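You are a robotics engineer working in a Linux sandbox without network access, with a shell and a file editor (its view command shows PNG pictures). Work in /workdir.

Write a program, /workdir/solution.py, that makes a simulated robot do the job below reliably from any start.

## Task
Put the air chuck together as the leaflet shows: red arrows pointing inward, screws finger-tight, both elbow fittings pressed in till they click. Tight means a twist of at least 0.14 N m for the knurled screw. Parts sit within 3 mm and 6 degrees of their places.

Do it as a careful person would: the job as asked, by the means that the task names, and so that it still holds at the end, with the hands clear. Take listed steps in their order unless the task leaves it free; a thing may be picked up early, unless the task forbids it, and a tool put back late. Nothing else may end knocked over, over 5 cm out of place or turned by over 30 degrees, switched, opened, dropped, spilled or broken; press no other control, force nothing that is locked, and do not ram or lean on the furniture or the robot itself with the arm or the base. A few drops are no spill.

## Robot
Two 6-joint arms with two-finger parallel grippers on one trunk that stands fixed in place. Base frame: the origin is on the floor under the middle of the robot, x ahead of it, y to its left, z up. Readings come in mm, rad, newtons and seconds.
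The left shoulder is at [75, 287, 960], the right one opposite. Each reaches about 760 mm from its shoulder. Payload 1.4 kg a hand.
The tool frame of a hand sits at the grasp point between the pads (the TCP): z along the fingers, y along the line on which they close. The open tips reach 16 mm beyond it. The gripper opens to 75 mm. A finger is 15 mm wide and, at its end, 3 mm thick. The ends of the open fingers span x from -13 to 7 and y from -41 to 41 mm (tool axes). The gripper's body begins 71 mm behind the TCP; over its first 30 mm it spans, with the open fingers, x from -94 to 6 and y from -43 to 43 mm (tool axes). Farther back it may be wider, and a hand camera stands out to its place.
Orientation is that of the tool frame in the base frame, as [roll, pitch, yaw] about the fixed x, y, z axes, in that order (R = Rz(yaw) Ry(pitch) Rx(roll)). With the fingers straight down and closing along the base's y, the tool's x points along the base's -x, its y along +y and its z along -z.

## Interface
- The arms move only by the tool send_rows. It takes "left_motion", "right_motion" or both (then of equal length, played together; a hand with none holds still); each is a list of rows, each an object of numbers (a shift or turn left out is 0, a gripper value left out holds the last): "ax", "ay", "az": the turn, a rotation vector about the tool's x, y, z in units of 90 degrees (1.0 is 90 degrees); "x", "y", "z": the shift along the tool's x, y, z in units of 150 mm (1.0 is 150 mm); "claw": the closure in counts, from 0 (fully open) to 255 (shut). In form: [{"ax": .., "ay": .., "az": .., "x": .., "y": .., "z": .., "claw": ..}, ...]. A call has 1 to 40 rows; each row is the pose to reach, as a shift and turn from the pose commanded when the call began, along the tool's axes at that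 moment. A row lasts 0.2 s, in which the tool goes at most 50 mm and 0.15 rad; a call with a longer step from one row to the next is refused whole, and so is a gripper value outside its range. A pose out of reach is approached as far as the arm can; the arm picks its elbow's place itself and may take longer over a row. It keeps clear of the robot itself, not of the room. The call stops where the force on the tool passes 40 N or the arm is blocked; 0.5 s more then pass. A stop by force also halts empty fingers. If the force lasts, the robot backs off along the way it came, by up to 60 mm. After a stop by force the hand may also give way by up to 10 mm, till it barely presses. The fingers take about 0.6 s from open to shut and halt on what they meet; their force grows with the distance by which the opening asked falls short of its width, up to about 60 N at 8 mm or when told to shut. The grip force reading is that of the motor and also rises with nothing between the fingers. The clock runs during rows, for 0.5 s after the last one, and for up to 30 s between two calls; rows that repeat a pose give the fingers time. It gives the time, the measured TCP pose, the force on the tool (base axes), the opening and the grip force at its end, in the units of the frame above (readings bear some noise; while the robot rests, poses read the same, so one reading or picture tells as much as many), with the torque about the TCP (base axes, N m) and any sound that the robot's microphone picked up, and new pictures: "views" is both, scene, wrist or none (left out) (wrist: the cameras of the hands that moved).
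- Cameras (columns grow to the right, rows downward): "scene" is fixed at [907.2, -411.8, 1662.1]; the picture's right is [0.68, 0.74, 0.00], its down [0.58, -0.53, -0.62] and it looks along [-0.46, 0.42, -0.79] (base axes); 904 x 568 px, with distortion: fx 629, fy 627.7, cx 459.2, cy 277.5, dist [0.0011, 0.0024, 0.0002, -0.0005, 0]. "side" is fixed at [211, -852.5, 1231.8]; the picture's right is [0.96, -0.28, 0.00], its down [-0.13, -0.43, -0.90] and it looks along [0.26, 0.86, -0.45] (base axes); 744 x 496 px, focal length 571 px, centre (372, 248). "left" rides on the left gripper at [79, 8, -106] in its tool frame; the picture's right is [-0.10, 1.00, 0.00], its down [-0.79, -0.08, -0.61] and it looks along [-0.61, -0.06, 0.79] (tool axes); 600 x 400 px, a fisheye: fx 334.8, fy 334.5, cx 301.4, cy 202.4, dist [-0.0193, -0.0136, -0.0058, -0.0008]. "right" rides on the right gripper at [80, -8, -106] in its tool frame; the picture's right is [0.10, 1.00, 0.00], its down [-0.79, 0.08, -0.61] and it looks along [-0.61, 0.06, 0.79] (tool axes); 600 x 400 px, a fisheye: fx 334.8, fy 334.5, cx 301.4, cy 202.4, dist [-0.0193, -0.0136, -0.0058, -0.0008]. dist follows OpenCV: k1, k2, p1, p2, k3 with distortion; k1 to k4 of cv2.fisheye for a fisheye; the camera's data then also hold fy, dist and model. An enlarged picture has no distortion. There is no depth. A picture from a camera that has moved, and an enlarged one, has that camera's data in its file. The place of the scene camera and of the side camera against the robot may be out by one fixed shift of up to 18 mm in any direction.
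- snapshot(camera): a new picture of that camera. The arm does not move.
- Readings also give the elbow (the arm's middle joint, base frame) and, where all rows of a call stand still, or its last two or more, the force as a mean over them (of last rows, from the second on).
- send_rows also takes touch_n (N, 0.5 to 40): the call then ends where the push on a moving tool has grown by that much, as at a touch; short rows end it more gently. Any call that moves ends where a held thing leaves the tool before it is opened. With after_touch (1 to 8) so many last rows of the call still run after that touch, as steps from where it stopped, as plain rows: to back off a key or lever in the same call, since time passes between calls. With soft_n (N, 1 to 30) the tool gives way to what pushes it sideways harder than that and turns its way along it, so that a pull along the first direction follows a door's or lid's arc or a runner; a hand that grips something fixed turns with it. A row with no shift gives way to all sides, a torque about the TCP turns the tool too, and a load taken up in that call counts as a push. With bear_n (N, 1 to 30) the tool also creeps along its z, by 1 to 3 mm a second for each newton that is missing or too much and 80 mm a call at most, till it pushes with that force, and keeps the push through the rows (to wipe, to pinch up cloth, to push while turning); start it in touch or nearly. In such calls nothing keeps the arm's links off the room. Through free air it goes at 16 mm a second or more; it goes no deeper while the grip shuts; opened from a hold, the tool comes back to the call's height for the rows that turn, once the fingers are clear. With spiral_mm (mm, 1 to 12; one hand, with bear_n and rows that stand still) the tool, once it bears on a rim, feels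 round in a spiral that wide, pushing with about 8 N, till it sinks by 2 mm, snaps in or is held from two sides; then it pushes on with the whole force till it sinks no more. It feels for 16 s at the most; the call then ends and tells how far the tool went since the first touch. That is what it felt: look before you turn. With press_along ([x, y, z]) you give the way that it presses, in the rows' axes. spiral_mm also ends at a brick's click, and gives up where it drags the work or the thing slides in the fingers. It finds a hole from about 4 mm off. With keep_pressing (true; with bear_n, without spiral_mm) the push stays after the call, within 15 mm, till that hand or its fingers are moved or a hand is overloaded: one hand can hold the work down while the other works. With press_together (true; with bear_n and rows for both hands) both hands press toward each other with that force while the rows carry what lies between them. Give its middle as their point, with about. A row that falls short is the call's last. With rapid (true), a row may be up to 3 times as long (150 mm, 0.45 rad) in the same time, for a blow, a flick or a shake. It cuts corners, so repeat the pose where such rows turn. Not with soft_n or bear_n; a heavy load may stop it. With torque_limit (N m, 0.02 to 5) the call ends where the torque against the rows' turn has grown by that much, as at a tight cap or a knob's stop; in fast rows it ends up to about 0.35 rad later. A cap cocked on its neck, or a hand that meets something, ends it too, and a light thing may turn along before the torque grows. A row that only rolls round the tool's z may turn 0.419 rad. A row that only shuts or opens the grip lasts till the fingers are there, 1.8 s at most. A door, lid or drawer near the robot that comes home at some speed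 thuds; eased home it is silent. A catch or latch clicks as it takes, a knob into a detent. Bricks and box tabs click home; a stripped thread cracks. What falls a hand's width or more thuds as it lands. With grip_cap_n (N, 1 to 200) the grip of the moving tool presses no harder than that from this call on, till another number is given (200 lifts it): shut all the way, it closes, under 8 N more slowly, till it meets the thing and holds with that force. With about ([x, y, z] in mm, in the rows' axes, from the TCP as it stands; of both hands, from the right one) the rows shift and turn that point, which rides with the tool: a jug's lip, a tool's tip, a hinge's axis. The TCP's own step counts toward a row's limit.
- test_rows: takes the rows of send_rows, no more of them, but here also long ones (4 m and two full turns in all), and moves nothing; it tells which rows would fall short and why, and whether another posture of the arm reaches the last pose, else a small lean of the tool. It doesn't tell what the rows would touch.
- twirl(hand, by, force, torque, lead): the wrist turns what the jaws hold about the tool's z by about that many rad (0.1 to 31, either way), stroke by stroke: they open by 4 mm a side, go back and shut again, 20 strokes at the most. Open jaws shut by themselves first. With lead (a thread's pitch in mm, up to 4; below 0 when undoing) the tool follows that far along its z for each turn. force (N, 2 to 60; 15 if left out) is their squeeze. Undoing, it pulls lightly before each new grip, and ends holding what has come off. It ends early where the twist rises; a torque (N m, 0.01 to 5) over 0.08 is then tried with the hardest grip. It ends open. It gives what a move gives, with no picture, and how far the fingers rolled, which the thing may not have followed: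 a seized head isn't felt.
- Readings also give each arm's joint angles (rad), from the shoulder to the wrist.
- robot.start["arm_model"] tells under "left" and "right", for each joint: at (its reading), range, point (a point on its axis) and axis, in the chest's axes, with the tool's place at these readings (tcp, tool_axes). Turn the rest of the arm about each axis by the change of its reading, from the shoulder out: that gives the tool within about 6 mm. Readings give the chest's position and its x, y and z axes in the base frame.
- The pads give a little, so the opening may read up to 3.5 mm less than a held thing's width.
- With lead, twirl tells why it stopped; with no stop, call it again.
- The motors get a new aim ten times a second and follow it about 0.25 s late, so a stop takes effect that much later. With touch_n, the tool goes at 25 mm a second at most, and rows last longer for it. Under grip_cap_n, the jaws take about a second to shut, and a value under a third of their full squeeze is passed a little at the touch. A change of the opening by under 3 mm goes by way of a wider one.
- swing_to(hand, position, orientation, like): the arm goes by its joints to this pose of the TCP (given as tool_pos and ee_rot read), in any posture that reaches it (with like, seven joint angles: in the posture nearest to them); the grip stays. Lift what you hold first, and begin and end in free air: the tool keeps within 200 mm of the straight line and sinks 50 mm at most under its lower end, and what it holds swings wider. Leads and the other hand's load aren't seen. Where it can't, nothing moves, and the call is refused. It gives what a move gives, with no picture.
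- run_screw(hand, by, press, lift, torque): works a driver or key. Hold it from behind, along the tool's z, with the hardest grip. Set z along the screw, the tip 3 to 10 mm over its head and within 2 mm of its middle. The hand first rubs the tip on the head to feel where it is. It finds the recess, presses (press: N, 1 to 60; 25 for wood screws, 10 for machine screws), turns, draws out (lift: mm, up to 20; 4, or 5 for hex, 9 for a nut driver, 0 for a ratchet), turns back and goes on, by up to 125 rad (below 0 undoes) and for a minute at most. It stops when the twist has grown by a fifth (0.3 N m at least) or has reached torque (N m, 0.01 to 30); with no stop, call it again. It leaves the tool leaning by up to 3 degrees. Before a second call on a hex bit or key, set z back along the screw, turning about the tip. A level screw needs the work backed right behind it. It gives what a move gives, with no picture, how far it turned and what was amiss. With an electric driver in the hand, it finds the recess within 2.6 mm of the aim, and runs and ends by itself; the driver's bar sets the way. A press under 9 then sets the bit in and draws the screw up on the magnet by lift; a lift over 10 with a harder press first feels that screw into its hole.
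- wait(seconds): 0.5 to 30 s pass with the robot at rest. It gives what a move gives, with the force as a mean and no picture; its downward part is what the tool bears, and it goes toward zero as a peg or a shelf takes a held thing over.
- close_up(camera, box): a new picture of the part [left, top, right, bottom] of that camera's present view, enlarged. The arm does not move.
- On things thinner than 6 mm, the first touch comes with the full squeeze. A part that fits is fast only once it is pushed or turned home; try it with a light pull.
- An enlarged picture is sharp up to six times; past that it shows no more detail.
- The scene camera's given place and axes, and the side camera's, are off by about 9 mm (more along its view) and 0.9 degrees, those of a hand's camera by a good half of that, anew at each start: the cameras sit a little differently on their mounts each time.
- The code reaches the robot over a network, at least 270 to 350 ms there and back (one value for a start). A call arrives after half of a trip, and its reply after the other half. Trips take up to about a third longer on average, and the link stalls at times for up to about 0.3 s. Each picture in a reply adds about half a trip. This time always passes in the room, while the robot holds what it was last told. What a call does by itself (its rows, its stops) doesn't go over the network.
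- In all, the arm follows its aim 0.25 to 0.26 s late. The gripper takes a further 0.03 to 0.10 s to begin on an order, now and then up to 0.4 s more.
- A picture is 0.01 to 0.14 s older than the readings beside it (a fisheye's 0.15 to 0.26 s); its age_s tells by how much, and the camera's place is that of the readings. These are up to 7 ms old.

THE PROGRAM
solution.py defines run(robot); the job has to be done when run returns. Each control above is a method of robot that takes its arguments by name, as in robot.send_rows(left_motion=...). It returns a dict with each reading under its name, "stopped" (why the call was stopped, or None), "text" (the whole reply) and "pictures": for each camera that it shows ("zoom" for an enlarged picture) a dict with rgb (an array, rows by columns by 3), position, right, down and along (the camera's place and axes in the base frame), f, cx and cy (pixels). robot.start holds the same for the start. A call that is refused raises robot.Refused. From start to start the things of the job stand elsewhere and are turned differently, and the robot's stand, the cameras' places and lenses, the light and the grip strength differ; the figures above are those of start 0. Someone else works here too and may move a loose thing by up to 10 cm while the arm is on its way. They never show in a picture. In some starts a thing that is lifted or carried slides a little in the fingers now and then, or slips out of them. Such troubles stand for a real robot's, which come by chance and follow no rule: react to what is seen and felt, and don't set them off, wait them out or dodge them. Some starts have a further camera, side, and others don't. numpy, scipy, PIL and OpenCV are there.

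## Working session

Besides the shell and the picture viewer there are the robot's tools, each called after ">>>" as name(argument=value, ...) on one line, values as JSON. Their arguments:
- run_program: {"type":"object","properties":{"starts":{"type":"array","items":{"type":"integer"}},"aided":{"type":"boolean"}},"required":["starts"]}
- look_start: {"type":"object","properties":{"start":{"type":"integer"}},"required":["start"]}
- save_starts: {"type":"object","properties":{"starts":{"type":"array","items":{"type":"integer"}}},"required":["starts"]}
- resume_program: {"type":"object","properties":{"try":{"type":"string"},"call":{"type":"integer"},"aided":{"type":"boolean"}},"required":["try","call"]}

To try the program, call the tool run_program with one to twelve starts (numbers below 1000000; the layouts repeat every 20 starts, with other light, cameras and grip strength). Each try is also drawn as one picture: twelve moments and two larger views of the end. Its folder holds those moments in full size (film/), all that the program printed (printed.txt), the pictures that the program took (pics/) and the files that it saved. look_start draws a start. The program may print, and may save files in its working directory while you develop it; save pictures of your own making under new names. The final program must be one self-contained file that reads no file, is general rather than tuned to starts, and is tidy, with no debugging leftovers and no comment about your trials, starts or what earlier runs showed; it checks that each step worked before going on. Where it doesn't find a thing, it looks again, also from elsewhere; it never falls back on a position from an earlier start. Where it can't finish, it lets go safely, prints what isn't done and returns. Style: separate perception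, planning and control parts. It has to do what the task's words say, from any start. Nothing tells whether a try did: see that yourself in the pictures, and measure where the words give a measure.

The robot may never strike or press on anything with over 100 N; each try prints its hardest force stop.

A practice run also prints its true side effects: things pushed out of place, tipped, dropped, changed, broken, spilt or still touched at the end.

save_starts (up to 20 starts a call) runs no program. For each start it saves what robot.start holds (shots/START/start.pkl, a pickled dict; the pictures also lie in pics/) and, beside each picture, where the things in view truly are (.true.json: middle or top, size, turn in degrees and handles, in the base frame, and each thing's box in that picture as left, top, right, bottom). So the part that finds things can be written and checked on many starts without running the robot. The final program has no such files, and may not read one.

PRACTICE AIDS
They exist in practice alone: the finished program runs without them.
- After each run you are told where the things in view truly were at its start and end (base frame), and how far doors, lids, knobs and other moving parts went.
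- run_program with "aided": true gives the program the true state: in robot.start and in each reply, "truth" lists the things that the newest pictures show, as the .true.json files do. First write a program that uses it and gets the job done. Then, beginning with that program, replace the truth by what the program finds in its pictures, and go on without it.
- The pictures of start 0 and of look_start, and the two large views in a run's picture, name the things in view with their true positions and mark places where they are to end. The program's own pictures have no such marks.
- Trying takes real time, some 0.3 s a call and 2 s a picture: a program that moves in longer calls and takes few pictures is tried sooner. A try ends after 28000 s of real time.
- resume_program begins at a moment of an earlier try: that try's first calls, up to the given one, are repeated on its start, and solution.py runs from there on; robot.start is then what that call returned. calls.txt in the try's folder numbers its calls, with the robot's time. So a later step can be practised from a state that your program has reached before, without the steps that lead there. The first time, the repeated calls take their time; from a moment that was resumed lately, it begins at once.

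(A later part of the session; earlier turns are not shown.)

```bash
cd /workdir && ls && wc -l src/*.py dev/*.py | tail -80
```

```text
dev
pics
runs
shots
solution.py
src
src_023
src_pre_e2
start0
   267 src/h_handle.py
    82 src/h_screw.py
   224 src/i_job.py
    14 dev/C.py
    39 dev/S.py
     9 dev/a1.py
    20 dev/a2.py
    22 dev/a3.py
    12 dev/a4.py
    27 dev/a5.py
     3 dev/a6.py
    12 dev/build.py
    71 dev/chuck0.py
    23 dev/dimfit.py
   330 dev/e1.py
   462 dev/e2.py
   249 dev/e3.py
    33 dev/e4.py
    31 dev/e5.py
    20 dev/e6.py
    14 dev/e7.py
    64 dev/e8.py
   191 dev/e9.py
     8 dev/ed.py
    28 dev/exp.py
     9 dev/f1.py
    23 dev/fr.py
    11 dev/fr2.py
     6 dev/fr3.py
    76 dev/h.py
     7 dev/hx.py
    20 dev/k1.py
    20 dev/k2.py
    10 dev/k3.py
    27 dev/kin.py
    27 dev/kin0.py
    13 dev/ld.py
    30 dev/lib0.py
    16 dev/mont.py
    29 dev/p1.py
    36 dev/parfit.py
    27 dev/pf.py
    16 dev/qz.py
     7 dev/qz2.py
    44 dev/qz3.py
    22 dev/r1.py
    19 dev/r2.py
    12 dev/r3.py
    26 dev/recal.py
    22 dev/rect.py
    97 dev/shp.py
    17 dev/st.py
     8 dev/t1.py
    13 dev/t2.py
    15 dev/t3.py
    15 dev/t4.py
    11 dev/t5.py
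    29 dev/t6.py
    14 dev/t7.py
    18 dev/tile.py
     6 dev/v1.py
    14 dev/v2.py
    23 dev/v3.py
    19 dev/v4.py
     4 dev/v5.py
     4 dev/v6.py
    17 dev/v7.py
    13 dev/v8.py
    22 dev/x1.py
    17 dev/x10.py
    17 dev/x2.py
    34 dev/x3.py
    10 dev/x4.py
    12 dev/x5.py
     8 dev/x6.py
    42 dev/x7.py
    11 dev/x8.py
    14 dev/x9.py
    57 dev/xa.py
  5391 total
```

```bash
cd /workdir && wc -l src/*.py && cat src/a*.py src/b*.py
```

```text
    88 src/a_base.py
   178 src/b_arm.py
   236 src/c_track.py
   417 src/d_shapes.py
   222 src/e_kinds.py
   225 src/e_plan.py
   299 src/f_hand.py
   335 src/g_cell.py
   267 src/h_handle.py
    82 src/h_screw.py
   224 src/i_job.py
  2573 total
import cv2
import numpy as np
from scipy.spatial.transform import Rotation

# ======================================================================================
# Geometry helpers. Lengths are in mm; a pose is a 4 x 4 matrix.
# ======================================================================================

UP = np.array([0.0, 0.0, 1.0])
DEG = np.pi / 180


def pose(p=(0, 0, 0), R=None):
    T = np.eye(4)
    T[:3, 3] = p
    if R is not None:
        T[:3, :3] = R
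    return T


def rot(v):
    return cv2.Rodrigues(np.asarray(v, float))[0]


def rotvec(R):
    return Rotation.from_matrix(R[:3, :3]).as_rotvec()


def yawed(degrees):
    return rot(UP * degrees * DEG)


def flat(x, y, z, yaw=0.0):
    return pose((x, y, z), yawed(yaw))


def yaw_of(T):
    return np.arctan2(T[1, 0] - T[0, 1], T[0, 0] + T[1, 1]) / DEG


def tilt_of(T):
    return np.arccos(np.clip(T[2, 2], -1, 1)) / DEG


def wrap(degrees, period=360.0):
    return (degrees + period / 2) % period - period / 2


def inv(T):
    return pose(-T[:3, :3].T @ T[:3, 3], T[:3, :3].T)


def apply(T, P):
    return np.asarray(P, float) @ T[:3, :3].T + T[:3, 3]


def twist(d):
    """The pose of a shift d[:3] and a turn d[3:]."""
    return pose(d[:3], rot(d[3:]))


def untwist(T):
    return np.r_[T[:3, 3], rotvec(T)]


def shifted(T, d):
    return pose(T[:3, 3] + d, T[:3, :3])


def turned(T, v, about):
    """T turned by the rotation vector v about a point, both in the base frame."""
    R = rot(v)
    return pose(about - R @ about, R) @ T


def norm(v):
    return float(np.linalg.norm(v))


def unit(v):
    return np.asarray(v, float) / max(norm(v), 1e-9)


def spread(shift, turn):
    """Information matrix of a pose with these standard deviations (mm, degrees)."""
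    s = np.r_[np.broadcast_to(shift, 3), np.broadcast_to(turn, 3) * DEG]
    return np.diag(1 / s ** 2)


# ======================================================================================
# The robot's own geometry, and its calibration from pictures of the chuck body
# ======================================================================================

UPPER_ARM, FOREARM, FOREARM_BEND, WRIST_LINK = 264.0, np.hypot(60, 245), np.arctan2(60, 245), 74.0
WRIST_IN_TOOL = np.array([-44.0, 0.0, -166.3])
FINGERTIP = np.array([3.0, 0.0, 16.0])
FINGER_CORNER = np.array([7.0, 0.0, 16.0])
# The elbow stays well bent: near the straight, the joints' friction reads as a great force on the tool.
JOINT_LOW = np.array([-2.5, -1.4, 0.57, -1.50, 0.15, -2.02])
ELBOW_RESERVE = np.array([0, 0, 0.09, 0, 0, 0])
JOINT_HIGH = np.array([2.5, 2.0, 2.90, 1.50, 2.98, 2.02])


def tool_turn(heading, tilt):
    """Fingers down, leaning by tilt so that they point toward heading; they close on the level."""
    return yawed(heading) @ rot([0, -tilt * DEG, 0]) @ np.diag([-1.0, 1.0, -1.0])


def heading_of(T):
    return np.arctan2(-T[0, 1], T[1, 1]) / DEG


class Linkage:
    """Nominal kinematics of one arm."""

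    def __init__(self, side):
        g = self.sign = 1.0 if side == 'left' else -1.0
        self.points = np.array([[60, 0, 920], [80, 0, 960], [80, 0, 1224], [20, 0, 1469], [20, 0, 1543],
                                [20, 0, 1543]]) + [0, 300 * g, 0]
        self.axes = np.array([[0, 0, -g], [0, 1, 0], [0, 1, 0], [0, 1, 0], [-g, 0, 0], [0, 1, 0]])
        R = np.array([[1, 0, 0], [0, 0, -g], [0, g, 0]])
        self.tool = pose(self.points[5] - R @ WRIST_IN_TOOL, R)

    def frames(self, q):
        """The tool's pose, and a point and the axis of each joint."""
        R, p, points, axes = np.eye(3), np.zeros(3), [], []
        for point, axis, angle in zip(self.points, self.axes, q):
            points.append(R @ point + p)
            axes.append(R @ axis)
            R = R @ rot(axis * angle)
            p = points[-1] - R @ point
        return pose(p, R) @ self.tool, np.array(points), np.array(axes)

    def forward(self, q):
        return self.frames(q)[0]

    def jacobian(self, q, at):
        _, points, axes = self.frames(q)
        return np.vstack([np.cross(axes, at - points).T, axes.T])

    def inverse(self, T):
        """Joint angles for a tool pose; the arm comes out straight if the pose is too far."""
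        g, x, z = self.sign, T[:3, 0], T[:3, 2]
        wrist = apply(T, WRIST_IN_TOOL) - self.points[0] * [1, 1, 0]
        azimuth = np.arctan2(wrist[1], wrist[0])
        out, across = yawed(azimuth / DEG)[:, :2].T
        pitch = np.arctan2(z @ out, z[2]) % (2 * np.pi)
        r = wrist @ out - 20 - WRIST_LINK * np.sin(pitch)
        h = wrist[2] - 960 - WRIST_LINK * np.cos(pitch)
        bend = np.arccos(np.clip((r * r + h * h - UPPER_ARM ** 2 - FOREARM ** 2) / (2 * UPPER_ARM * FOREARM), -1, 1))
        shoulder = np.arctan2(r, h) - np.arctan2(FOREARM * np.sin(bend), UPPER_ARM + FOREARM * np.cos(bend))
        elbow = bend + FOREARM_BEND
        m = out * np.cos(pitch) - UP * np.sin(pitch)
        return np.array([-g * azimuth, shoulder, elbow, pitch - shoulder - elbow,
                         np.arccos(np.clip(-g * z @ across, -1, 1)), np.arctan2(-g * x @ np.cross(z, m), x @ m)])

    def weight_torques(self, q):
        """Rough torques (N m) of the arm's own weight."""
        T, P, A = self.frames(q)
        centres = np.array([(P[1] + P[2]) / 2, (P[2] + P[3]) / 2, (P[3] + P[4]) / 2, P[4], apply(T, [-44, 0, -90])])
        masses = np.triu(np.tile([1.2, 1.0, 0.5, 0.4, 0.7], (6, 1)), -1)
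        levers = masses @ centres - masses.sum(1, keepdims=True) * P
        return np.sum(A * np.cross(levers, -9.81e-3 * UP), axis=1)


def joint_room(q):
    """How far the nearest joint is from its limit (rad); below zero is out of reach."""
    return float(np.min(np.minimum(q - JOINT_LOW - ELBOW_RESERVE, JOINT_HIGH - q)))


class ArmModel:
    """Where the tool and the camera truly are, given what the motors read.

    The unknowns are, per joint, an offset, a sag under weight and a play, and the camera's seat.
    """

    USUAL = np.r_[np.zeros(6), [0, 0.5, 1, 7, 7, 3], [2.4, 1.2, 0.5, 0.3, 1.6, 0.6], np.zeros(6)] * np.repeat([1e-3, 1], [18, 6])
    SCATTER = np.r_[np.full(6, 0.04), np.array([1, 1, 2, 3, 3, 3, 1.5, 1, 1, 1.5, 1.5, 1.5]) * 1e-3, 4, 4, 8, [0.008] * 3]

    def __init__(self, side, mount):
        self.linkage = Linkage(side)
        self.nominal_mount = mount
        self.values = self.USUAL.copy()

    @property
    def mount(self):
        return self.nominal_mount @ twist(self.values[18:])

    def effects(self, q, strain):
        return np.array([np.ones(6), self.linkage.weight_torques(q), -np.tanh(strain / 0.002)])

    def true_joints(self, q, strain):
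        return q + np.sum(self.effects(q, strain) * self.values[:18].reshape(3, 6), axis=0)

    def tool(self, q, strain=np.zeros(6)):
        return self.linkage.forward(self.true_joints(q, strain))

    def room(self, T):
        """How far the tool pose T keeps the joints from their limits."""
        return joint_room(self.linkage.inverse(T) - self.values[:6])

    def joints(self, T, strain=np.zeros(6)):
        """The readings at which the tool truly has the pose T."""
        q = true = self.linkage.inverse(T)
        q = q - self.values[:6]
        return q + true - self.true_joints(q, strain)


def screws_of(points, axes):
    """Twists about the origin of turns about these lines, as columns."""
    return np.vstack([np.cross(points, axes).T, axes.T])


class Calibration:
    """Least-squares fit of both arms' models and of the chuck body's place to all sightings of it."""

    def __init__(self, models, place):
        self.models, self.sightings, self.seats = models, [], {}
        self.guess = np.r_[place, 0.0]
        self.place = self.guess.copy()

    @property
    def body(self):
        return flat(*self.place[:3], self.place[3] / DEG)

    def add(self, side, q, strain, camera_in_body, info):
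        self.sightings.append((side, q, strain, camera_in_body, np.linalg.inv(info + spread(30, 10))))
        for _ in range(4 if len(self.sightings) < 12 else 1):
            self.improve()

    def add_seat(self, side, camera_in_tool, info):
        """Takes in a sighting of the hand's own fingers."""
        covariance = np.linalg.inv(info + spread(30, 10)) + np.linalg.inv(spread(0.2, 0.7))
        self.seats[side] = camera_in_tool, np.linalg.inv(covariance)
        for _ in range(2):
            self.improve()

    def improve(self):
        sides = list(self.models)
        scatter = np.r_[ArmModel.SCATTER, ArmModel.SCATTER, 60, 60, 2, 0.2]
        off = np.concatenate([self.models[s].values - ArmModel.USUAL for s in sides] + [self.place - self.guess])
        H, pull, to_body = np.diag(scatter ** -2.0), -off / scatter ** 2, inv(self.body)
        for side, q, strain, seen, covariance in self.sightings:
            model, first = self.models[side], 24 * sides.index(side)
            T, P, A = model.linkage.frames(model.true_joints(q, strain))
            camera = to_body @ T @ model.mount
            joints = screws_of(apply(to_body, P), A @ to_body[:3, :3].T)
            J = np.zeros((6, 52))
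            J[:, first:first + 18] = np.tile(joints, 3) * model.effects(q, strain).ravel()
            J[:3, first + 18:first + 21] = camera[:3, :3]
            J[:, first + 21:first + 24] = screws_of(camera[:3, 3], camera[:3, :3].T)
            J[:3, 48:51], J[5, 51] = -to_body[:3, :3], -1
            error = untwist(seen @ inv(camera))
            W = np.linalg.inv(4 * covariance + 1e-6 * joints @ joints.T + np.linalg.inv(spread(0.2, 0.05)))
            W = W / (1 + error @ W @ error / 40) if len(self.sightings) > 10 else W
            H += J.T @ W @ J
            pull += J.T @ W @ error
        for side, (seen, W) in self.seats.items():
            mount, first = self.models[side].mount, 24 * sides.index(side) + 18
            J = np.c_[np.r_[mount[:3, :3], np.zeros((3, 3))], screws_of(mount[:3, 3], mount[:3, :3].T)]
            H[first:first + 6, first:first + 6] += J.T @ W @ J
            pull[first:first + 6] += J.T @ W @ untwist(seen @ inv(mount))
        step = np.linalg.solve(H, pull)
        for k, side in enumerate(sides):
            self.models[side].values += step[24 * k:24 * k + 24]
        self.place += step[48:]
```

```bash
cd /workdir && cat src/c*.py src/d*.py
```

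```text
# ======================================================================================
# Perception: fitting a shape's edges to a picture
# ======================================================================================


class View:
    """A picture without distortion, the pose of its camera, and what may hide things in it."""

    def __init__(self, picture, camera, blockers=()):
        self.rgb = np.ascontiguousarray(picture['rgb'])
        self.f = float(picture['f'])
        self.centre = np.array([picture['cx'], picture['cy']], float) - 0.5
        self.size = np.array(self.rgb.shape[1::-1])
        self.camera = camera
        self.blockers = list(blockers)
        self.kept = {}

    def project(self, P):
        X = apply(inv(self.camera), P)
        return X[..., :2] / np.maximum(X[..., 2:], 1.0) * self.f + self.centre

    def ray(self, uv):
        xy = (np.asarray(uv, float) - self.centre) / self.f
        return np.concatenate([xy, np.ones_like(xy[..., :1])], -1) @ self.camera[:3, :3].T

    def on_level(self, uv, z):
        d = self.ray(uv)
        return self.camera[:3, 3] + d * (z - self.camera[2, 3]) / d[..., 2:]

    def contains(self, uv, margin=3):
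        return np.all((uv > margin) & (uv < self.size - 1 - margin), axis=-1)

    def scale(self, point):
        """Pixels per mm at a point."""
        return self.f / norm(self.camera[:3, 3] - point)

    def slopes(self, cue, blur):
        """Gradients of a colour cue along columns and along rows."""
        if (cue, blur) not in self.kept:
            soft = cv2.GaussianBlur(cue(self.rgb.astype(np.float32)), (0, 0), blur)
            self.kept[cue, blur] = [np.atleast_3d(cv2.Sobel(soft, cv2.CV_32F, *o) / 8) for o in ((1, 0), (0, 1))]
        return self.kept[cue, blur]

    def edge_maps(self, cue, slack):
        """For eight directions: how much of an edge there is within slack pixels."""
        if (cue, slack, 'maps') not in self.kept:
            gx, gy = self.slopes(cue, 1.4 if slack > 1 else 0.7)
            maps = []
            for k in range(8):
                c, s = np.float32(np.cos(k * np.pi / 8)), np.float32(np.sin(k * np.pi / 8))
                a, b = np.sum((gx * c + gy * s) ** 2, axis=2), np.sum((gy * c - gx * s) ** 2, axis=2)
                m = a / (a + (4 if slack > 1 else 12)) * np.exp(-b / (0.3 * a + 0.05))
                m = cv2.GaussianBlur(cv2.dilate(m, np.ones((2 * slack + 1,) * 2)), (0, 0), 0.8 * slack + 0.6)
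                maps.append(np.pad((m - 0.7 * cv2.blur(m, (8 * slack + 19,) * 2))[1:-1, 1:-1], 1))
            self.kept[cue, slack, 'maps'] = np.array(maps)
        return self.kept[cue, slack, 'maps']


def sample(image, uv):
    uv = np.asarray(uv, np.float32)
    return np.atleast_3d(cv2.remap(image, uv[..., 0], uv[..., 1], cv2.INTER_LINEAR, borderMode=cv2.BORDER_REPLICATE))


def blocked(shape, start, way):
    """Which rays run into the shape's solid."""
    hit, live, gone = np.zeros(len(start), bool), np.arange(len(start)), np.full(len(start), 0.6)
    for _ in range(14):
        ahead = gone[live, None] + np.array([0, 0.4, 0.9, 1.5]) * (1 + gone[live, None] / 15)
        d = shape.distance(*np.moveaxis(start[live, None] + way[live, None] * ahead[..., None], -1, 0))
        hit[live] = d.min(1) < -0.25
        gone[live] = ahead[:, -1] + np.maximum(d[:, -1], 0.6 + gone[live] / 20)
        live = live[~hit[live] & (gone[live] < 170)]
        if not len(live):
            break
    return hit


def unhidden(eye, P, solids):
    """Which points can be seen from the eye; solids are (shape, pose) pairs."""
    seen = np.ones(len(P), bool)
    for shape, T in solids:
        index = np.flatnonzero(seen)
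        start = apply(inv(T), P[index])
        way = apply(inv(T), eye) - start
        way /= np.linalg.norm(way, axis=1, keepdims=True)
        along = -np.einsum('ij,ij->i', start - shape.middle, way)
        closest = start - shape.middle + way * np.maximum(along, 0)[:, None]
        near = np.linalg.norm(closest, axis=1) < shape.radius
        if near.any():
            seen[index[near][blocked(shape, start[near], way[near])]] = False
    return seen


def in_sight(view, P, solids):
    seen = view.contains(view.project(P))
    seen[seen] = unhidden(view.camera[:3, 3], P[seen], solids)
    return seen


def visible_edges(view, shape, T, others=()):
    P, D, W = shape.edges(apply(inv(T), view.camera[:3, 3]))
    seen = in_sight(view, apply(T, P), [(shape, T), *view.blockers, *others])
    return P[seen], D[seen], W[seen]


def project_edges(view, T, P, D):
    """Pixels and picture normals of edge points, and how a twist of T moves them along those."""
    M = inv(view.camera) @ T
    X, tangent = apply(M, P), D @ M[:3, :3].T
    depth = np.maximum(X[:, 2:], 1.0)
    xy = X[:, :2] / depth
    t = tangent[:, :2] - xy * tangent[:, 2:]
    n = np.c_[-t[:, 1], t[:, 0]] / np.maximum(np.linalg.norm(t, axis=1, keepdims=True), 1e-6)
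    g = (np.c_[n, -np.sum(n * xy, 1)] * view.f / depth) @ M[:3, :3]
    return xy * view.f + view.centre, n, np.c_[g, np.cross(P, g)]


def edge_peaks(view, cue, uv, n, reach, blur):
    """Along each normal: the offsets of gradient peaks and their weights, from 0 to 1."""
    offsets = np.arange(-reach - 1, reach + 1.01, 0.5)
    t = np.c_[-n[:, 1], n[:, 0]]
    gx, gy = view.slopes(cue, blur)
    across = along = 0
    for side in (-1.5, 0, 1.5):
        at = (uv + t * side)[:, None] + n[:, None] * offsets[:, None]
        a, b = sample(gx, at), sample(gy, at)
        across = across + a * n[:, None, :1] + b * n[:, None, 1:]
        along = along + a * t[:, None, :1] + b * t[:, None, 1:]
    if across.shape[2] == 1:
        across = np.maximum(across, 0)
    s, c = np.linalg.norm(across, axis=2) / 5.2, np.linalg.norm(along, axis=2) / 5.2
    left, mid, right = s[:, :-2], s[:, 1:-1], s[:, 2:]
    peak = (mid > left) & (mid >= right)
    fine = 0.25 * (left - right) / np.minimum(left - 2 * mid + right, -1e-6)
    strength = mid ** 2 / (mid ** 2 + (1.6 / blur) ** 2)
    straight = np.exp(-(c[:, 1:-1] / (mid + 0.3)) ** 2 / 0.3)
    return offsets[1:-1] + np.where(peak, fine, 0), np.where(peak, strength * straight, 0)


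def match(offsets, weights, moved, width):
    """Mean offset of the peaks near each edge point, and how sure that is."""
    d = offsets - moved[:, None]
    w = weights * np.exp(-0.5 * (d / width) ** 2)
    total = w.sum(1)
    return (w * d).sum(1) / np.maximum(total, 1e-9), total / (total + 0.25)


class Fit:
    """A fitted pose, its information matrix, and which of the count of visible edge points were found.

    share is the share of all of them; least is that of those which run in the picture's worst direction.
    """

    def __init__(self, T, info, found, normals):
        self.T, self.info, self.count = T, info, len(found)
        self.share = float(found.sum() / max(self.count, 1) / 0.75)
        shares = np.linalg.solve(normals.T @ normals + 0.1 * np.eye(2), normals.T @ (normals * found[:, None]))
        self.least = float(np.linalg.eigvals(shares).real.min() / 0.75)


def fit_shape(views, shape, T0, prior, reach=2.5, others=(), start=None):
    """Refines the pose T0 (prior: its information matrix); edges may lie reach mm off."""
    views = views if isinstance(views, list) else [views]
    T = (T0 if start is None else start).copy()
    scales = [v.scale(apply(T, shape.middle)) for v in views]
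    info, found, normals = np.zeros((6, 6)), [np.zeros(0)], np.zeros((0, 2))
    widths = np.geomspace(reach / 2, shape.rough, int(np.ceil(np.log(reach / 2 / shape.rough) / np.log(1.7))) + 1)
    for stage, width_mm in enumerate(widths):
        if stage in (0, 2):
            edges = [visible_edges(v, shape, T, others) for v in views]
        terms = []
        for view, scale, (P, D, W) in zip(views, scales, edges):
            if len(P) < 6:
                continue
            width = max(width_mm * scale, 0.7)
            uv, n, J = project_edges(view, T, P, D)
            blur = 0.7 if width < 3 else 1.4
            terms.append((n, J, W, width, *edge_peaks(view, shape.cue, uv, n, int(2.5 * width + 2), blur)))
        if not terms:
            break
        d, off = np.zeros(6), untwist(inv(T0) @ T)
        for _ in range(6):
            info, pull, found = np.zeros((6, 6)), np.zeros(6), []
            for _, J, W, width, offsets, weights in terms:
                error, sure = match(offsets, weights, J @ d, width)
                w = W * sure / (1.0 + 0.5 * width) ** 2
                info += J.T @ (J * w[:, None])
                pull += J.T @ (w * error)
                found.append(sure)
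            d += np.linalg.solve(info + prior, pull - prior @ (off + d))
        T = T @ twist(d)
        normals = np.vstack([term[0] for term in terms])
    return Fit(T, info, np.concatenate(found), normals)


def score_places(view, shape, T, shifts, step, others=()):
    """How well the picture's edges agree with the shape at each shift of the pose T."""
    P, D, _ = visible_edges(view, shape, T, others)
    if len(P) < 6:
        return np.zeros(len(shifts))
    P, D = (a[np.linspace(0, len(a) - 1, min(len(a), 160)).astype(int)] for a in (P, D))
    n = project_edges(view, T, P, D)[1]
    bins = np.round(np.arctan2(n[:, 1], n[:, 0]) / np.pi * 8).astype(int) % 8
    X, S = apply(inv(view.camera) @ T, P).astype(np.float32), (shifts @ view.camera[:3, :3]).astype(np.float32)
    zoom = np.float32(view.f) / np.maximum(X[:, 2] + S[:, 2:], 1)
    u, v = (np.clip((X[:, k] + S[:, k, None]) * zoom + float(view.centre[k] + 0.5), 0, int(view.size[k]) - 1).astype(np.int32)
            for k in (0, 1))
    maps = view.edge_maps(shape.cue, int(step * view.scale(apply(T, shape.middle)) * 0.3))
    return maps.take((bins.astype(np.int32) * maps.shape[1] + v) * maps.shape[2] + u).mean(1)


def level_grid(xs, ys):
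    return np.stack([*np.meshgrid(xs, ys), np.zeros((len(ys), len(xs)))], -1).reshape(-1, 3)


def distinct(scored, gap, keep, turn=7):
    """The best poses among (score, pose) pairs that differ by more than gap mm or turn degrees."""
    best = []
    for _, T in sorted(scored, key=lambda pair: -pair[0]):
        if all(norm(T[:3, 3] - B[:3, 3]) > gap or norm(rotvec(T @ inv(B))) > turn * DEG for B in best):
            best.append(T)
            if len(best) == keep:
                break
    return best


def search_shape(view, shape, T0, span, yaws=(0,), step=2.0, others=(), keep=3, level=True):
    """The best poses among turns of T0 by yaws and shifts by up to span mm, level or else across the view."""
    side = np.arange(-span, span + step / 2, step)
    shifts, scored = level_grid(side, side) @ (np.eye(3) if level else view.camera[:3, :3].T), []
    for yaw in yaws:
        T = turned(T0, UP * yaw * DEG, apply(T0, shape.middle))
        score = score_places(view, shape, T, shifts, step, others)
        scored += [(score[i], shifted(T, shifts[i])) for i in np.argsort(-score)[:12]]
    return distinct(scored, 1.5 * step, keep)

# ======================================================================================
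# Perception: the parts as the leaflet draws them
# ======================================================================================


def shades(rgb):
    return np.sqrt(rgb + 4) * 16


def greenness(rgb):
    r, g, b = np.moveaxis(rgb, -1, 0)
    return np.clip((g - np.maximum(r, b)) / (g + 12) * 500, 0, 90)[..., None]


def filled_greenness(rgb):
    """Greenness with the gaps between a spring's coils closed."""
    disc = cv2.getStructuringElement(cv2.MORPH_ELLIPSE, (21, 21))
    return cv2.morphologyEx(cv2.blur(greenness(rgb), (3, 3)), cv2.MORPH_CLOSE, disc)[..., None]


def redness(rgb):
    r, g, b = np.moveaxis(rgb, -1, 0)
    return np.clip(((r - 1.6 * g) / (r + 12) + np.minimum(b - 0.8 * g, 0) / (r + 12) * 2) * 300, 0, 90)[..., None]


def is_green(rgb):
    return greenness(rgb)[..., 0] > 30


def is_red(rgb):
    return redness(rgb)[..., 0] > 20


def is_yellow(rgb):
    return (rgb[..., 1] > 1.35 * rgb[..., 2] + 4) & (rgb[..., 0] > 0.9 * rgb[..., 1])


def is_dark(rgb):
    return rgb.max(-1) < 0.75 * np.median(rgb.max(-1))


def is_grey(rgb):
    return rgb.min(-1) > 0.75 * rgb.max(-1) - 3


def is_white(rgb):
    return is_grey(rgb) & (rgb.min(-1) > 0.95 * np.median(rgb.max(-1)))


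class Shape:
    """Edges that show in a picture, true to within rough mm, and the solid that hides what lies behind it."""

    cue = staticmethod(shades)
    rough = 0.12

    def __init__(self, middle, radius):
        self.middle, self.radius = np.array(middle, float), radius
        self.curves = []

    def add(self, P, D, weight=1.0, thick=0.0):
        """Points and directions of an edge; with thick, of the core of a round rod, whose two flanks show."""
        self.curves.append((P, np.broadcast_to(D, P.shape), np.full(len(P), weight), thick))

    def circle(self, r, z, at=(0, 0), n=16, keep=None, T=np.eye(4), **options):
        a = (np.arange(n) + 0.5) * 2 * np.pi / n
        P = np.c_[at[0] + r * np.cos(a), at[1] + r * np.sin(a), np.full(n, z)]
        kept = slice(None) if keep is None else keep(P[:, 0], P[:, 1])
        self.add(apply(T, P[kept]), np.c_[-np.sin(a), np.cos(a), np.zeros(n)][kept] @ T[:3, :3].T, **options)

    def line(self, a, b, n=6, weight=1.0, thick=0.0):
        a, b = np.array(a, float), np.array(b, float)
        self.add(np.linspace(a, b, n + 2)[1:-1], unit(b - a), weight, thick)

    def outline(self, corners, gap=2.0, weight=1.0):
        corners = np.array(corners, float)
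        for a, b in zip(corners, np.roll(corners, -1, axis=0)):
            self.line(a, b, max(int(norm(b - a) / gap + 0.37), 1), weight)

    def column(self, r, low, high, at=(0, 0), n=4):
        self.line((*at, low), (*at, high), n, thick=r)

    def distance(self, x, y, z):
        """About how far points lie outside of the solid."""
        return np.full(np.shape(x), 99.0)

    def edges(self, eye):
        edges = []
        for P, D, W, thick in self.curves:
            if not thick:
                edges.append((P, D, W))
                continue
            way = eye - P
            way -= D * np.sum(way * D, 1, keepdims=True)
            far = np.maximum(np.linalg.norm(way, axis=1, keepdims=True), thick)
            toward, aside = way * (thick / far) ** 2, np.cross(D, way) * thick / far * np.sqrt(1 - (thick / far) ** 2)
            edges += [(P + toward + aside, D, W), (P + toward - aside, D, W)]
        return [np.concatenate(e) for e in zip(*edges)]


def brick(side, z, low, high, chamfer=0.0):
    """Distance from an upright prism; side is the distance from its wall."""
    end = np.maximum(z - high, low - z)
    return np.maximum(np.maximum(side, end), (side + end + chamfer) * 0.707)


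def well(side, z, top, chamfer, bottom=-999.0):
    """Depth inside an upright hole with a chamfered mouth."""
    return np.minimum(np.maximum(-side, (z - top + chamfer - side) * 0.707), z - bottom)


def oblong(x, y, half_x, half_y):
    a, b = np.abs(x) - half_x, np.abs(y) - half_y
    return np.maximum(np.maximum(a, b), (a + b) * 0.707)


def rectangle(x0, x1, y0, y1, z):
    return np.array([[x0, y0, z], [x1, y0, z], [x1, y1, z], [x0, y1, z]], float)


def facing(P, D, inward, eye):
    """Edge directions turned so that the solid lies on the side to which their picture normal points."""
    return D * np.sign(np.sum(np.cross(D, eye - P) * inward, 1))[:, None]


class Body(Shape):
    """The fixed chuck body. Origin: the middle of its top face; x points away from the manifold."""

    SCREW_HOLES = [(x, y) for x in (42.43, -42.43) for y in (42.43, -42.43)]
    POCKETS = [28 * np.array([np.cos(a * DEG), np.sin(a * DEG)]) for a in (0, 120, 240)]
    PORTS = [(-106.0, 25.0), (-106.0, -25.0)]
    FLOOR, NOTCH, STEP, MANIFOLD, PLATE, BENCH = -44.2, -12.0, -6.0, -30.0, -52.0, -64.0

    def __init__(self):
        super().__init__((-20, 0, -25), 165)
        for r, z in ((49.9, -1), (50.9, 0)):
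            self.circle(r, z, n=90, keep=lambda x, y: np.abs(x) > 10)
        for r, z in ((69.5, 0), (70.5, -1), (75.4, -6.1), (76, -6.7)):
            self.circle(r, z, n=110)
        self.column(76, self.PLATE, -7, n=10)
        for at in self.SCREW_HOLES:
            self.circle(5.8, 0, at)
            self.circle(5, -0.8, at)
        for at in self.POCKETS:
            self.circle(9.25, self.FLOOR, at, 20)
            self.circle(8.25, self.FLOOR - 1, at, 20)
        for at in self.PORTS:
            self.circle(5, self.MANIFOLD, at)
            self.circle(4.25, self.MANIFOLD - 0.75, at)
        for a in (1, -1):
            self.column(3, 0, 6.8, (64 * a, 0))
            self.circle(1.8, 8, (64 * a, 0), 8)
            for z in (0, self.NOTCH):
                self.line((-8.25, 68 * a, z), (8.25, 68 * a, z))
            for x in (8.25, -8.25):
                for z in (0, self.NOTCH):
                    self.line((x, 52 * a, z), (x, 68 * a, z))
                for y in (49.2, 68):
                    self.line((x, y * a, -1), (x, y * a, self.NOTCH), 4)
            self.line((-126, 45 * a, -30.1), (-80, 45 * a, -30.1), 14)
            self.line((-126, 103.6 * a, -51.7), (90, 103.6 * a, -51.7), 30, 0.3)
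        for x in (-130, -76.4):
            self.line((x, -41, -30.1), (x, 41, -30.1), 20)
        for x in (-134.6, 98.3):
            self.line((x, -95, -51.7), (x, 95, -51.7), 30, 0.3)

    def distance(self, x, y, z):
        r, ax, ay = np.hypot(x, y), np.abs(x), np.abs(y)
        d = np.minimum(brick(r - 70.5, z, -70, 0, 1), brick(r - 76, z, -70, -6.1, 0.6))
        d = np.maximum(d, well(r - 49.9, z, 0, 1, self.FLOOR))
        d = np.maximum(d, well(np.maximum(ax - 8.25, ay - 68), z, 0, 0, self.NOTCH))
        d = np.maximum(d, well(np.hypot(ax - 42.43, ay - 42.43) - 5, z, 0, 0.8, -12))
        pocket = np.minimum(np.hypot(x - 28, y), np.hypot(x + 14, ay - 24.25)) - 8.25
        d = np.maximum(d, np.minimum(well(pocket, z, self.FLOOR, 1, -49), self.FLOOR + 1 - z))
        manifold = np.maximum(brick(oblong(x + 103.2, y, 26, 44.2), z, -70, self.MANIFOLD),
                              well(np.hypot(x + 106, ay - 25) - 4.25, z, self.MANIFOLD, 0.75, -45))
        plate = np.maximum(brick(oblong(x + 18, y, 116, 103), z, -70, self.PLATE), 60 - r)
        return np.minimum.reduce([d, manifold, plate, brick(np.hypot(ax - 64, y) - 3, z, -5, 8, 1.2)])


class Spring(Shape):
    """Origin: the middle of its foot. Only its outline is used, in the green cue."""

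    cue = staticmethod(filled_greenness)
    rough = 0.5

    def __init__(self):
        super().__init__((0, 0, 10), 13)
        self.column(7.55, 2, 18, n=14)
        for z in (1.8, 18.2):
            self.circle(6.45, z, n=32, thick=1.2)

    def edges(self, eye):
        P, D, W = super().edges(eye)
        outline = (D[:, 2] > 0.5) | ((np.hypot(P[:, 0], P[:, 1]) > 6.45) & (np.abs(P[:, 2] - 10) > 8.2))
        return P[outline], facing(P, D, self.middle - P, eye)[outline], W[outline]

    def distance(self, x, y, z):
        return brick(np.hypot(x, y) - 7.6, z, 0.6, 19.4, 1)


class Piston(Shape):
    """Origin: the middle of its underside."""

    def __init__(self):
        super().__init__((0, 0, 8), 51)
        for r, z, n in ((49.5, 1.4, 90), (49.5, 5.2, 90), (48.7, 6, 90), (23, 6, 44), (23, 16.2, 44), (22.2, 17, 44),
                        (14.7, 17, 28), (13.9, 16.2, 28)):
            self.circle(r, z, n=n)
        self.column(23, 6, 16)

    def distance(self, x, y, z):
        r = np.hypot(x, y)
        return np.maximum(np.minimum(brick(r - 49.5, z, 0.5, 6, 0.8), brick(r - 23, z, 0.5, 17, 0.8)),
                          well(r - 13.9, z, 17, 0.8))


class Slide(Shape):
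    """Origin: the middle of its underside; the arrow points along -x."""

    def __init__(self):
        super().__init__((0, 0, 6), 28)
        self.outline(rectangle(-26, 26, -8, 8, 12))
        self.outline(rectangle(-21, 26, -8, 8, 0))
        self.outline([(-21.7, 0, 12.5), (-2.1, 4.9, 12.5), (-2.1, -4.9, 12.5)], 1.2)
        self.line((-26, -8, 4.2), (-26, 8, 4.2), 7)
        for y in (8, -8):
            self.line((26, y, 0), (26, y, 12), 5)
            self.line((-26, y, 4.2), (-26, y, 12), 4)
            self.line((-21, y, 0), (-26, y, 4.2), 3)

    def distance(self, x, y, z):
        return np.maximum(brick(oblong(x, y, 26, 8), z, 0, 12), (-21 - x) * 0.643 - z * 0.766)


class Ring(Shape):
    """Origin: the middle of its underside."""

    cue = staticmethod(redness)
    rough = 0.3

    def __init__(self):
        super().__init__((0, 0, 3), 77)
        for r in (76.1, 70.9):
            for z in (0.5, 5.5):
                self.circle(r, z, n=120)

    def edges(self, eye):
        P, D, W = super().edges(eye)
        way, out = eye - P, P[:, :2] * np.sign(np.hypot(P[:, 0], P[:, 1]) - 74)[:, None]
        outline = np.sum(way[:, :2] * out, 1) * way[:, 2] * (P[:, 2] - 3) < 0
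        return P[outline], facing(P, D, np.c_[-out / 74, 1 - P[:, 2] / 3], eye)[outline], W[outline]

    def distance(self, x, y, z):
        return brick(np.abs(np.hypot(x, y) - 73.5) - 2.5, z, 0.5, 5.5)


class Cover(Shape):
    """Origin: the middle of its underside; the dowel holes lie on x."""

    def __init__(self):
        super().__init__((0, 0, 5), 76)
        for r, z, n in ((75, 0.8, 110), (75, 9, 110), (74, 10, 110), (22.8, 10, 40), (22, 9.2, 40), (22, 0.6, 40)):
            self.circle(r, z, n=n)
        for wider, z in ((0.8, 10), (0, 9.2)):
            for at in Body.SCREW_HOLES:
                self.circle(5.5 + wider, z, at)
            for x in (64, -64):
                self.circle(3.25 + wider, z, (x, 0), 12)
        for yaw in (0, 90, 180, 270):
            for e, z in ((0.8, 10), (0, 9.2), (0, 5)):
                self.outline(apply(flat(0, 0, 0, yaw), rectangle(29.75 - e, 54.25 + e, -6.25 - e, 6.25 + e, z)), 2.5)

    def distance(self, x, y, z):
        r, ax, ay = np.hypot(x, y), np.abs(x), np.abs(y)
        holes = np.minimum.reduce([r - 22, np.hypot(ax - 42.43, ay - 42.43) - 5.5, np.hypot(ax - 64, y) - 3.25])
        pockets = np.maximum(np.abs(np.maximum(ax, ay) - 42) - 12.25, np.minimum(ax, ay) - 6.25)
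        return np.maximum.reduce([brick(r - 75, z, 0, 10, 1), well(holes, z, 10, 0.8), well(pockets, z, 10, 0.8, 5)])


class Screw(Shape):
    """Origin: the middle of its tip."""

    SHANK, TOP = 17.0, 30.0

    def __init__(self):
        super().__init__((0, 0, 20), 21)
        self.circle(9.7, self.TOP, n=40)
        self.circle(9.7, self.SHANK + 0.3, n=40)
        self.column(9.75, self.SHANK + 1, self.TOP - 1, n=10)
        self.column(4.8, 1, self.SHANK, n=12)
        self.circle(4.3, 0.3, n=16, weight=0.3)

    def distance(self, x, y, z):
        r = np.hypot(x, y)
        return np.minimum(brick(r - 9.7, z, self.SHANK + 0.3, self.TOP), brick(r - 4.7, z, 0.3, 20, 0.6))


class Block(Shape):
    """Origin: the middle of its underside; the ridge runs along x."""

    def __init__(self):
        super().__init__((0, 0, 11.5), 18)
        self.outline(rectangle(-11.9, 11.9, -6, 6, 0.2), 1.5)
        self.outline(rectangle(-11.9, 11.9, -3.1, 3.1, 22.9), 1.5)
        for y in (1, -1):
            self.line((-11.9, 6 * y, 18.8), (11.9, 6 * y, 18.8), 14)
            for x in (11.9, -11.9):
                self.line((x, 6 * y, 1), (x, 6 * y, 18.8), 10)
                self.line((x, 6 * y, 18.8), (x, 3.1 * y, 22.9), 3)

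    def distance(self, x, y, z):
        return np.maximum(brick(oblong(x, y, 11.9, 6), z, 0.2, 22.9), (np.abs(y) - 6) * 0.816 + (z - 18.8) * 0.577)


class Elbow(Shape):
    """Origin: the middle of the shoulder over its stem; the blue collar points along -x."""

    STEM = 11.0

    def __init__(self):
        super().__init__((-3, 0, 10), 23)
        for r, z in ((7, 0.3), (7, 22), (5, 24)):
            self.circle(r, z, n=24)
        self.column(7, 1, 22, n=14)
        self.column(4, 1 - self.STEM, 0, n=8)
        self.line((-7, 0, 16), (-16, 0, 16), 7, thick=6)
        for r, out in ((5.9, 15.7), (5.2, 16.2), (5.1, 18.5), (3.3, 18.5)):
            self.circle(r, out, n=18, T=pose((0, 0, 16), rot([0, -np.pi / 2, 0])))

    def distance(self, x, y, z):
        r, around = np.hypot(x, y), np.hypot(y, z - 16)
        return np.minimum.reduce([brick(r - 7, z - 24, -40, 0, 2).clip(0.3 - z), brick(r - 4, z, -self.STEM, 5),
                                  brick(around - 6, -x, 0, 15.9), brick(around - 5.1, -x, 0, 18.5)])


class Group(Shape):
    """Several shapes, each with its pose, as one."""

    def __init__(self, members):
        super().__init__(members[0][0].middle, members[0][0].radius)
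        self.members = members

    def edges(self, eye):
        parts = [(T, *shape.edges(apply(inv(T), eye))) for shape, T in self.members]
        return [np.concatenate(e) for e in zip(*[(apply(T, P), D @ T[:3, :3].T, W) for T, P, D, W in parts])]

    def distance(self, x, y, z):
        P = np.stack([x, y, z], -1)
        return np.min([shape.distance(*np.moveaxis(apply(inv(T), P), -1, 0)) for shape, T in self.members], axis=0)


class Gripper(Shape):
    """A gripper at some opening, in its tool frame: a solid a little too big, and points on its hull."""

    def __init__(self, width):
        super().__init__((-20, 0, -50), 135)
        self.width = width

    @staticmethod
    def back_edge(z):
        return np.interp(-z, [-16, 22, 36, 44], [-5, -41, -65, -94])

    @staticmethod
    def thickness(z):
        return np.interp(-z, [-16, 10, 57], [3.0, 8.5, 27])

    def distance(self, x, y, z):
        out = np.abs(y) - self.width / 2
        finger = np.maximum.reduce([z - 16, -110 - z, x - 7, (self.back_edge(z) - x) * 0.7, -out, out - self.thickness(z)])
        return np.minimum(finger, brick(oblong(x + 44, y, 50, 50), z, -170, -68)) - 1.5

    def hull(self, mount):
        P = []
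        for z in np.r_[np.arange(16, -30, -2.5), np.arange(-30, -72, -7)]:
            for x in np.linspace(7, self.back_edge(z), 6):
                for out in (self.width / 2, self.width / 2 + self.thickness(z)):
                    P += [(x, out, z), (x, -out, z)]
        body = np.mgrid[-94:7:20, -46:47:23, -131:-70:30].reshape(3, -1).T
        camera = apply(mount, np.mgrid[-20:21:10, -18:19:18, -26:5:15].reshape(3, -1).T)
        stalk = np.linspace([10, 0, -120], mount[:3, 3] - 12 * mount[:3, 2], 8)
        return np.vstack([P, body, camera, stalk])


class Fingertips(Shape):
    """The outline of both fingers as their own camera sees it, in the tool frame."""

    LINES = [((7, 2.9, 15), (7, 6.1, -3), 14), ((7, 6.9, -10), (7, 19.6, -40), 16), ((7, 0, 16), (7, 2.4, 16), 4)]
    BACK = [((5, 0, 16), (-3, 0, 16.45), 8), ((-10.2, 0.28, 12), (-22.5, 0.48, -2), 12),
            ((-24.5, 0.66, -5), (-40.7, 1.87, -22), 12)]

    def __init__(self, width):
        super().__init__((0, 0, 0), 0)
        for a, b, n in self.LINES + (self.BACK if width > 30 else []):
            for side in (1, -1):
                self.line(*((np.array([a, b]) + [0, width / 2, 0]) * [1, side, 1]), n)


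class Post(Shape):
    """Something that has been felt, but not seen. Origin: the middle of its top."""

    def __init__(self):
        super().__init__((0, 0, -15), 17)

    def distance(self, x, y, z):
        return brick(np.hypot(x, y) - 6, z, -30, 0)


class Slab(Shape):
    """Everything below z = 0, but for an opening of this half length and half width."""

    def __init__(self, half_x=-999.0, half_y=-999.0):
        super().__init__((0, 0, 0), 3000)
        self.half_x, self.half_y = half_x, half_y

    def distance(self, x, y, z):
        return np.maximum(z, np.minimum(self.half_x - np.abs(x), self.half_y - np.abs(y)))
```

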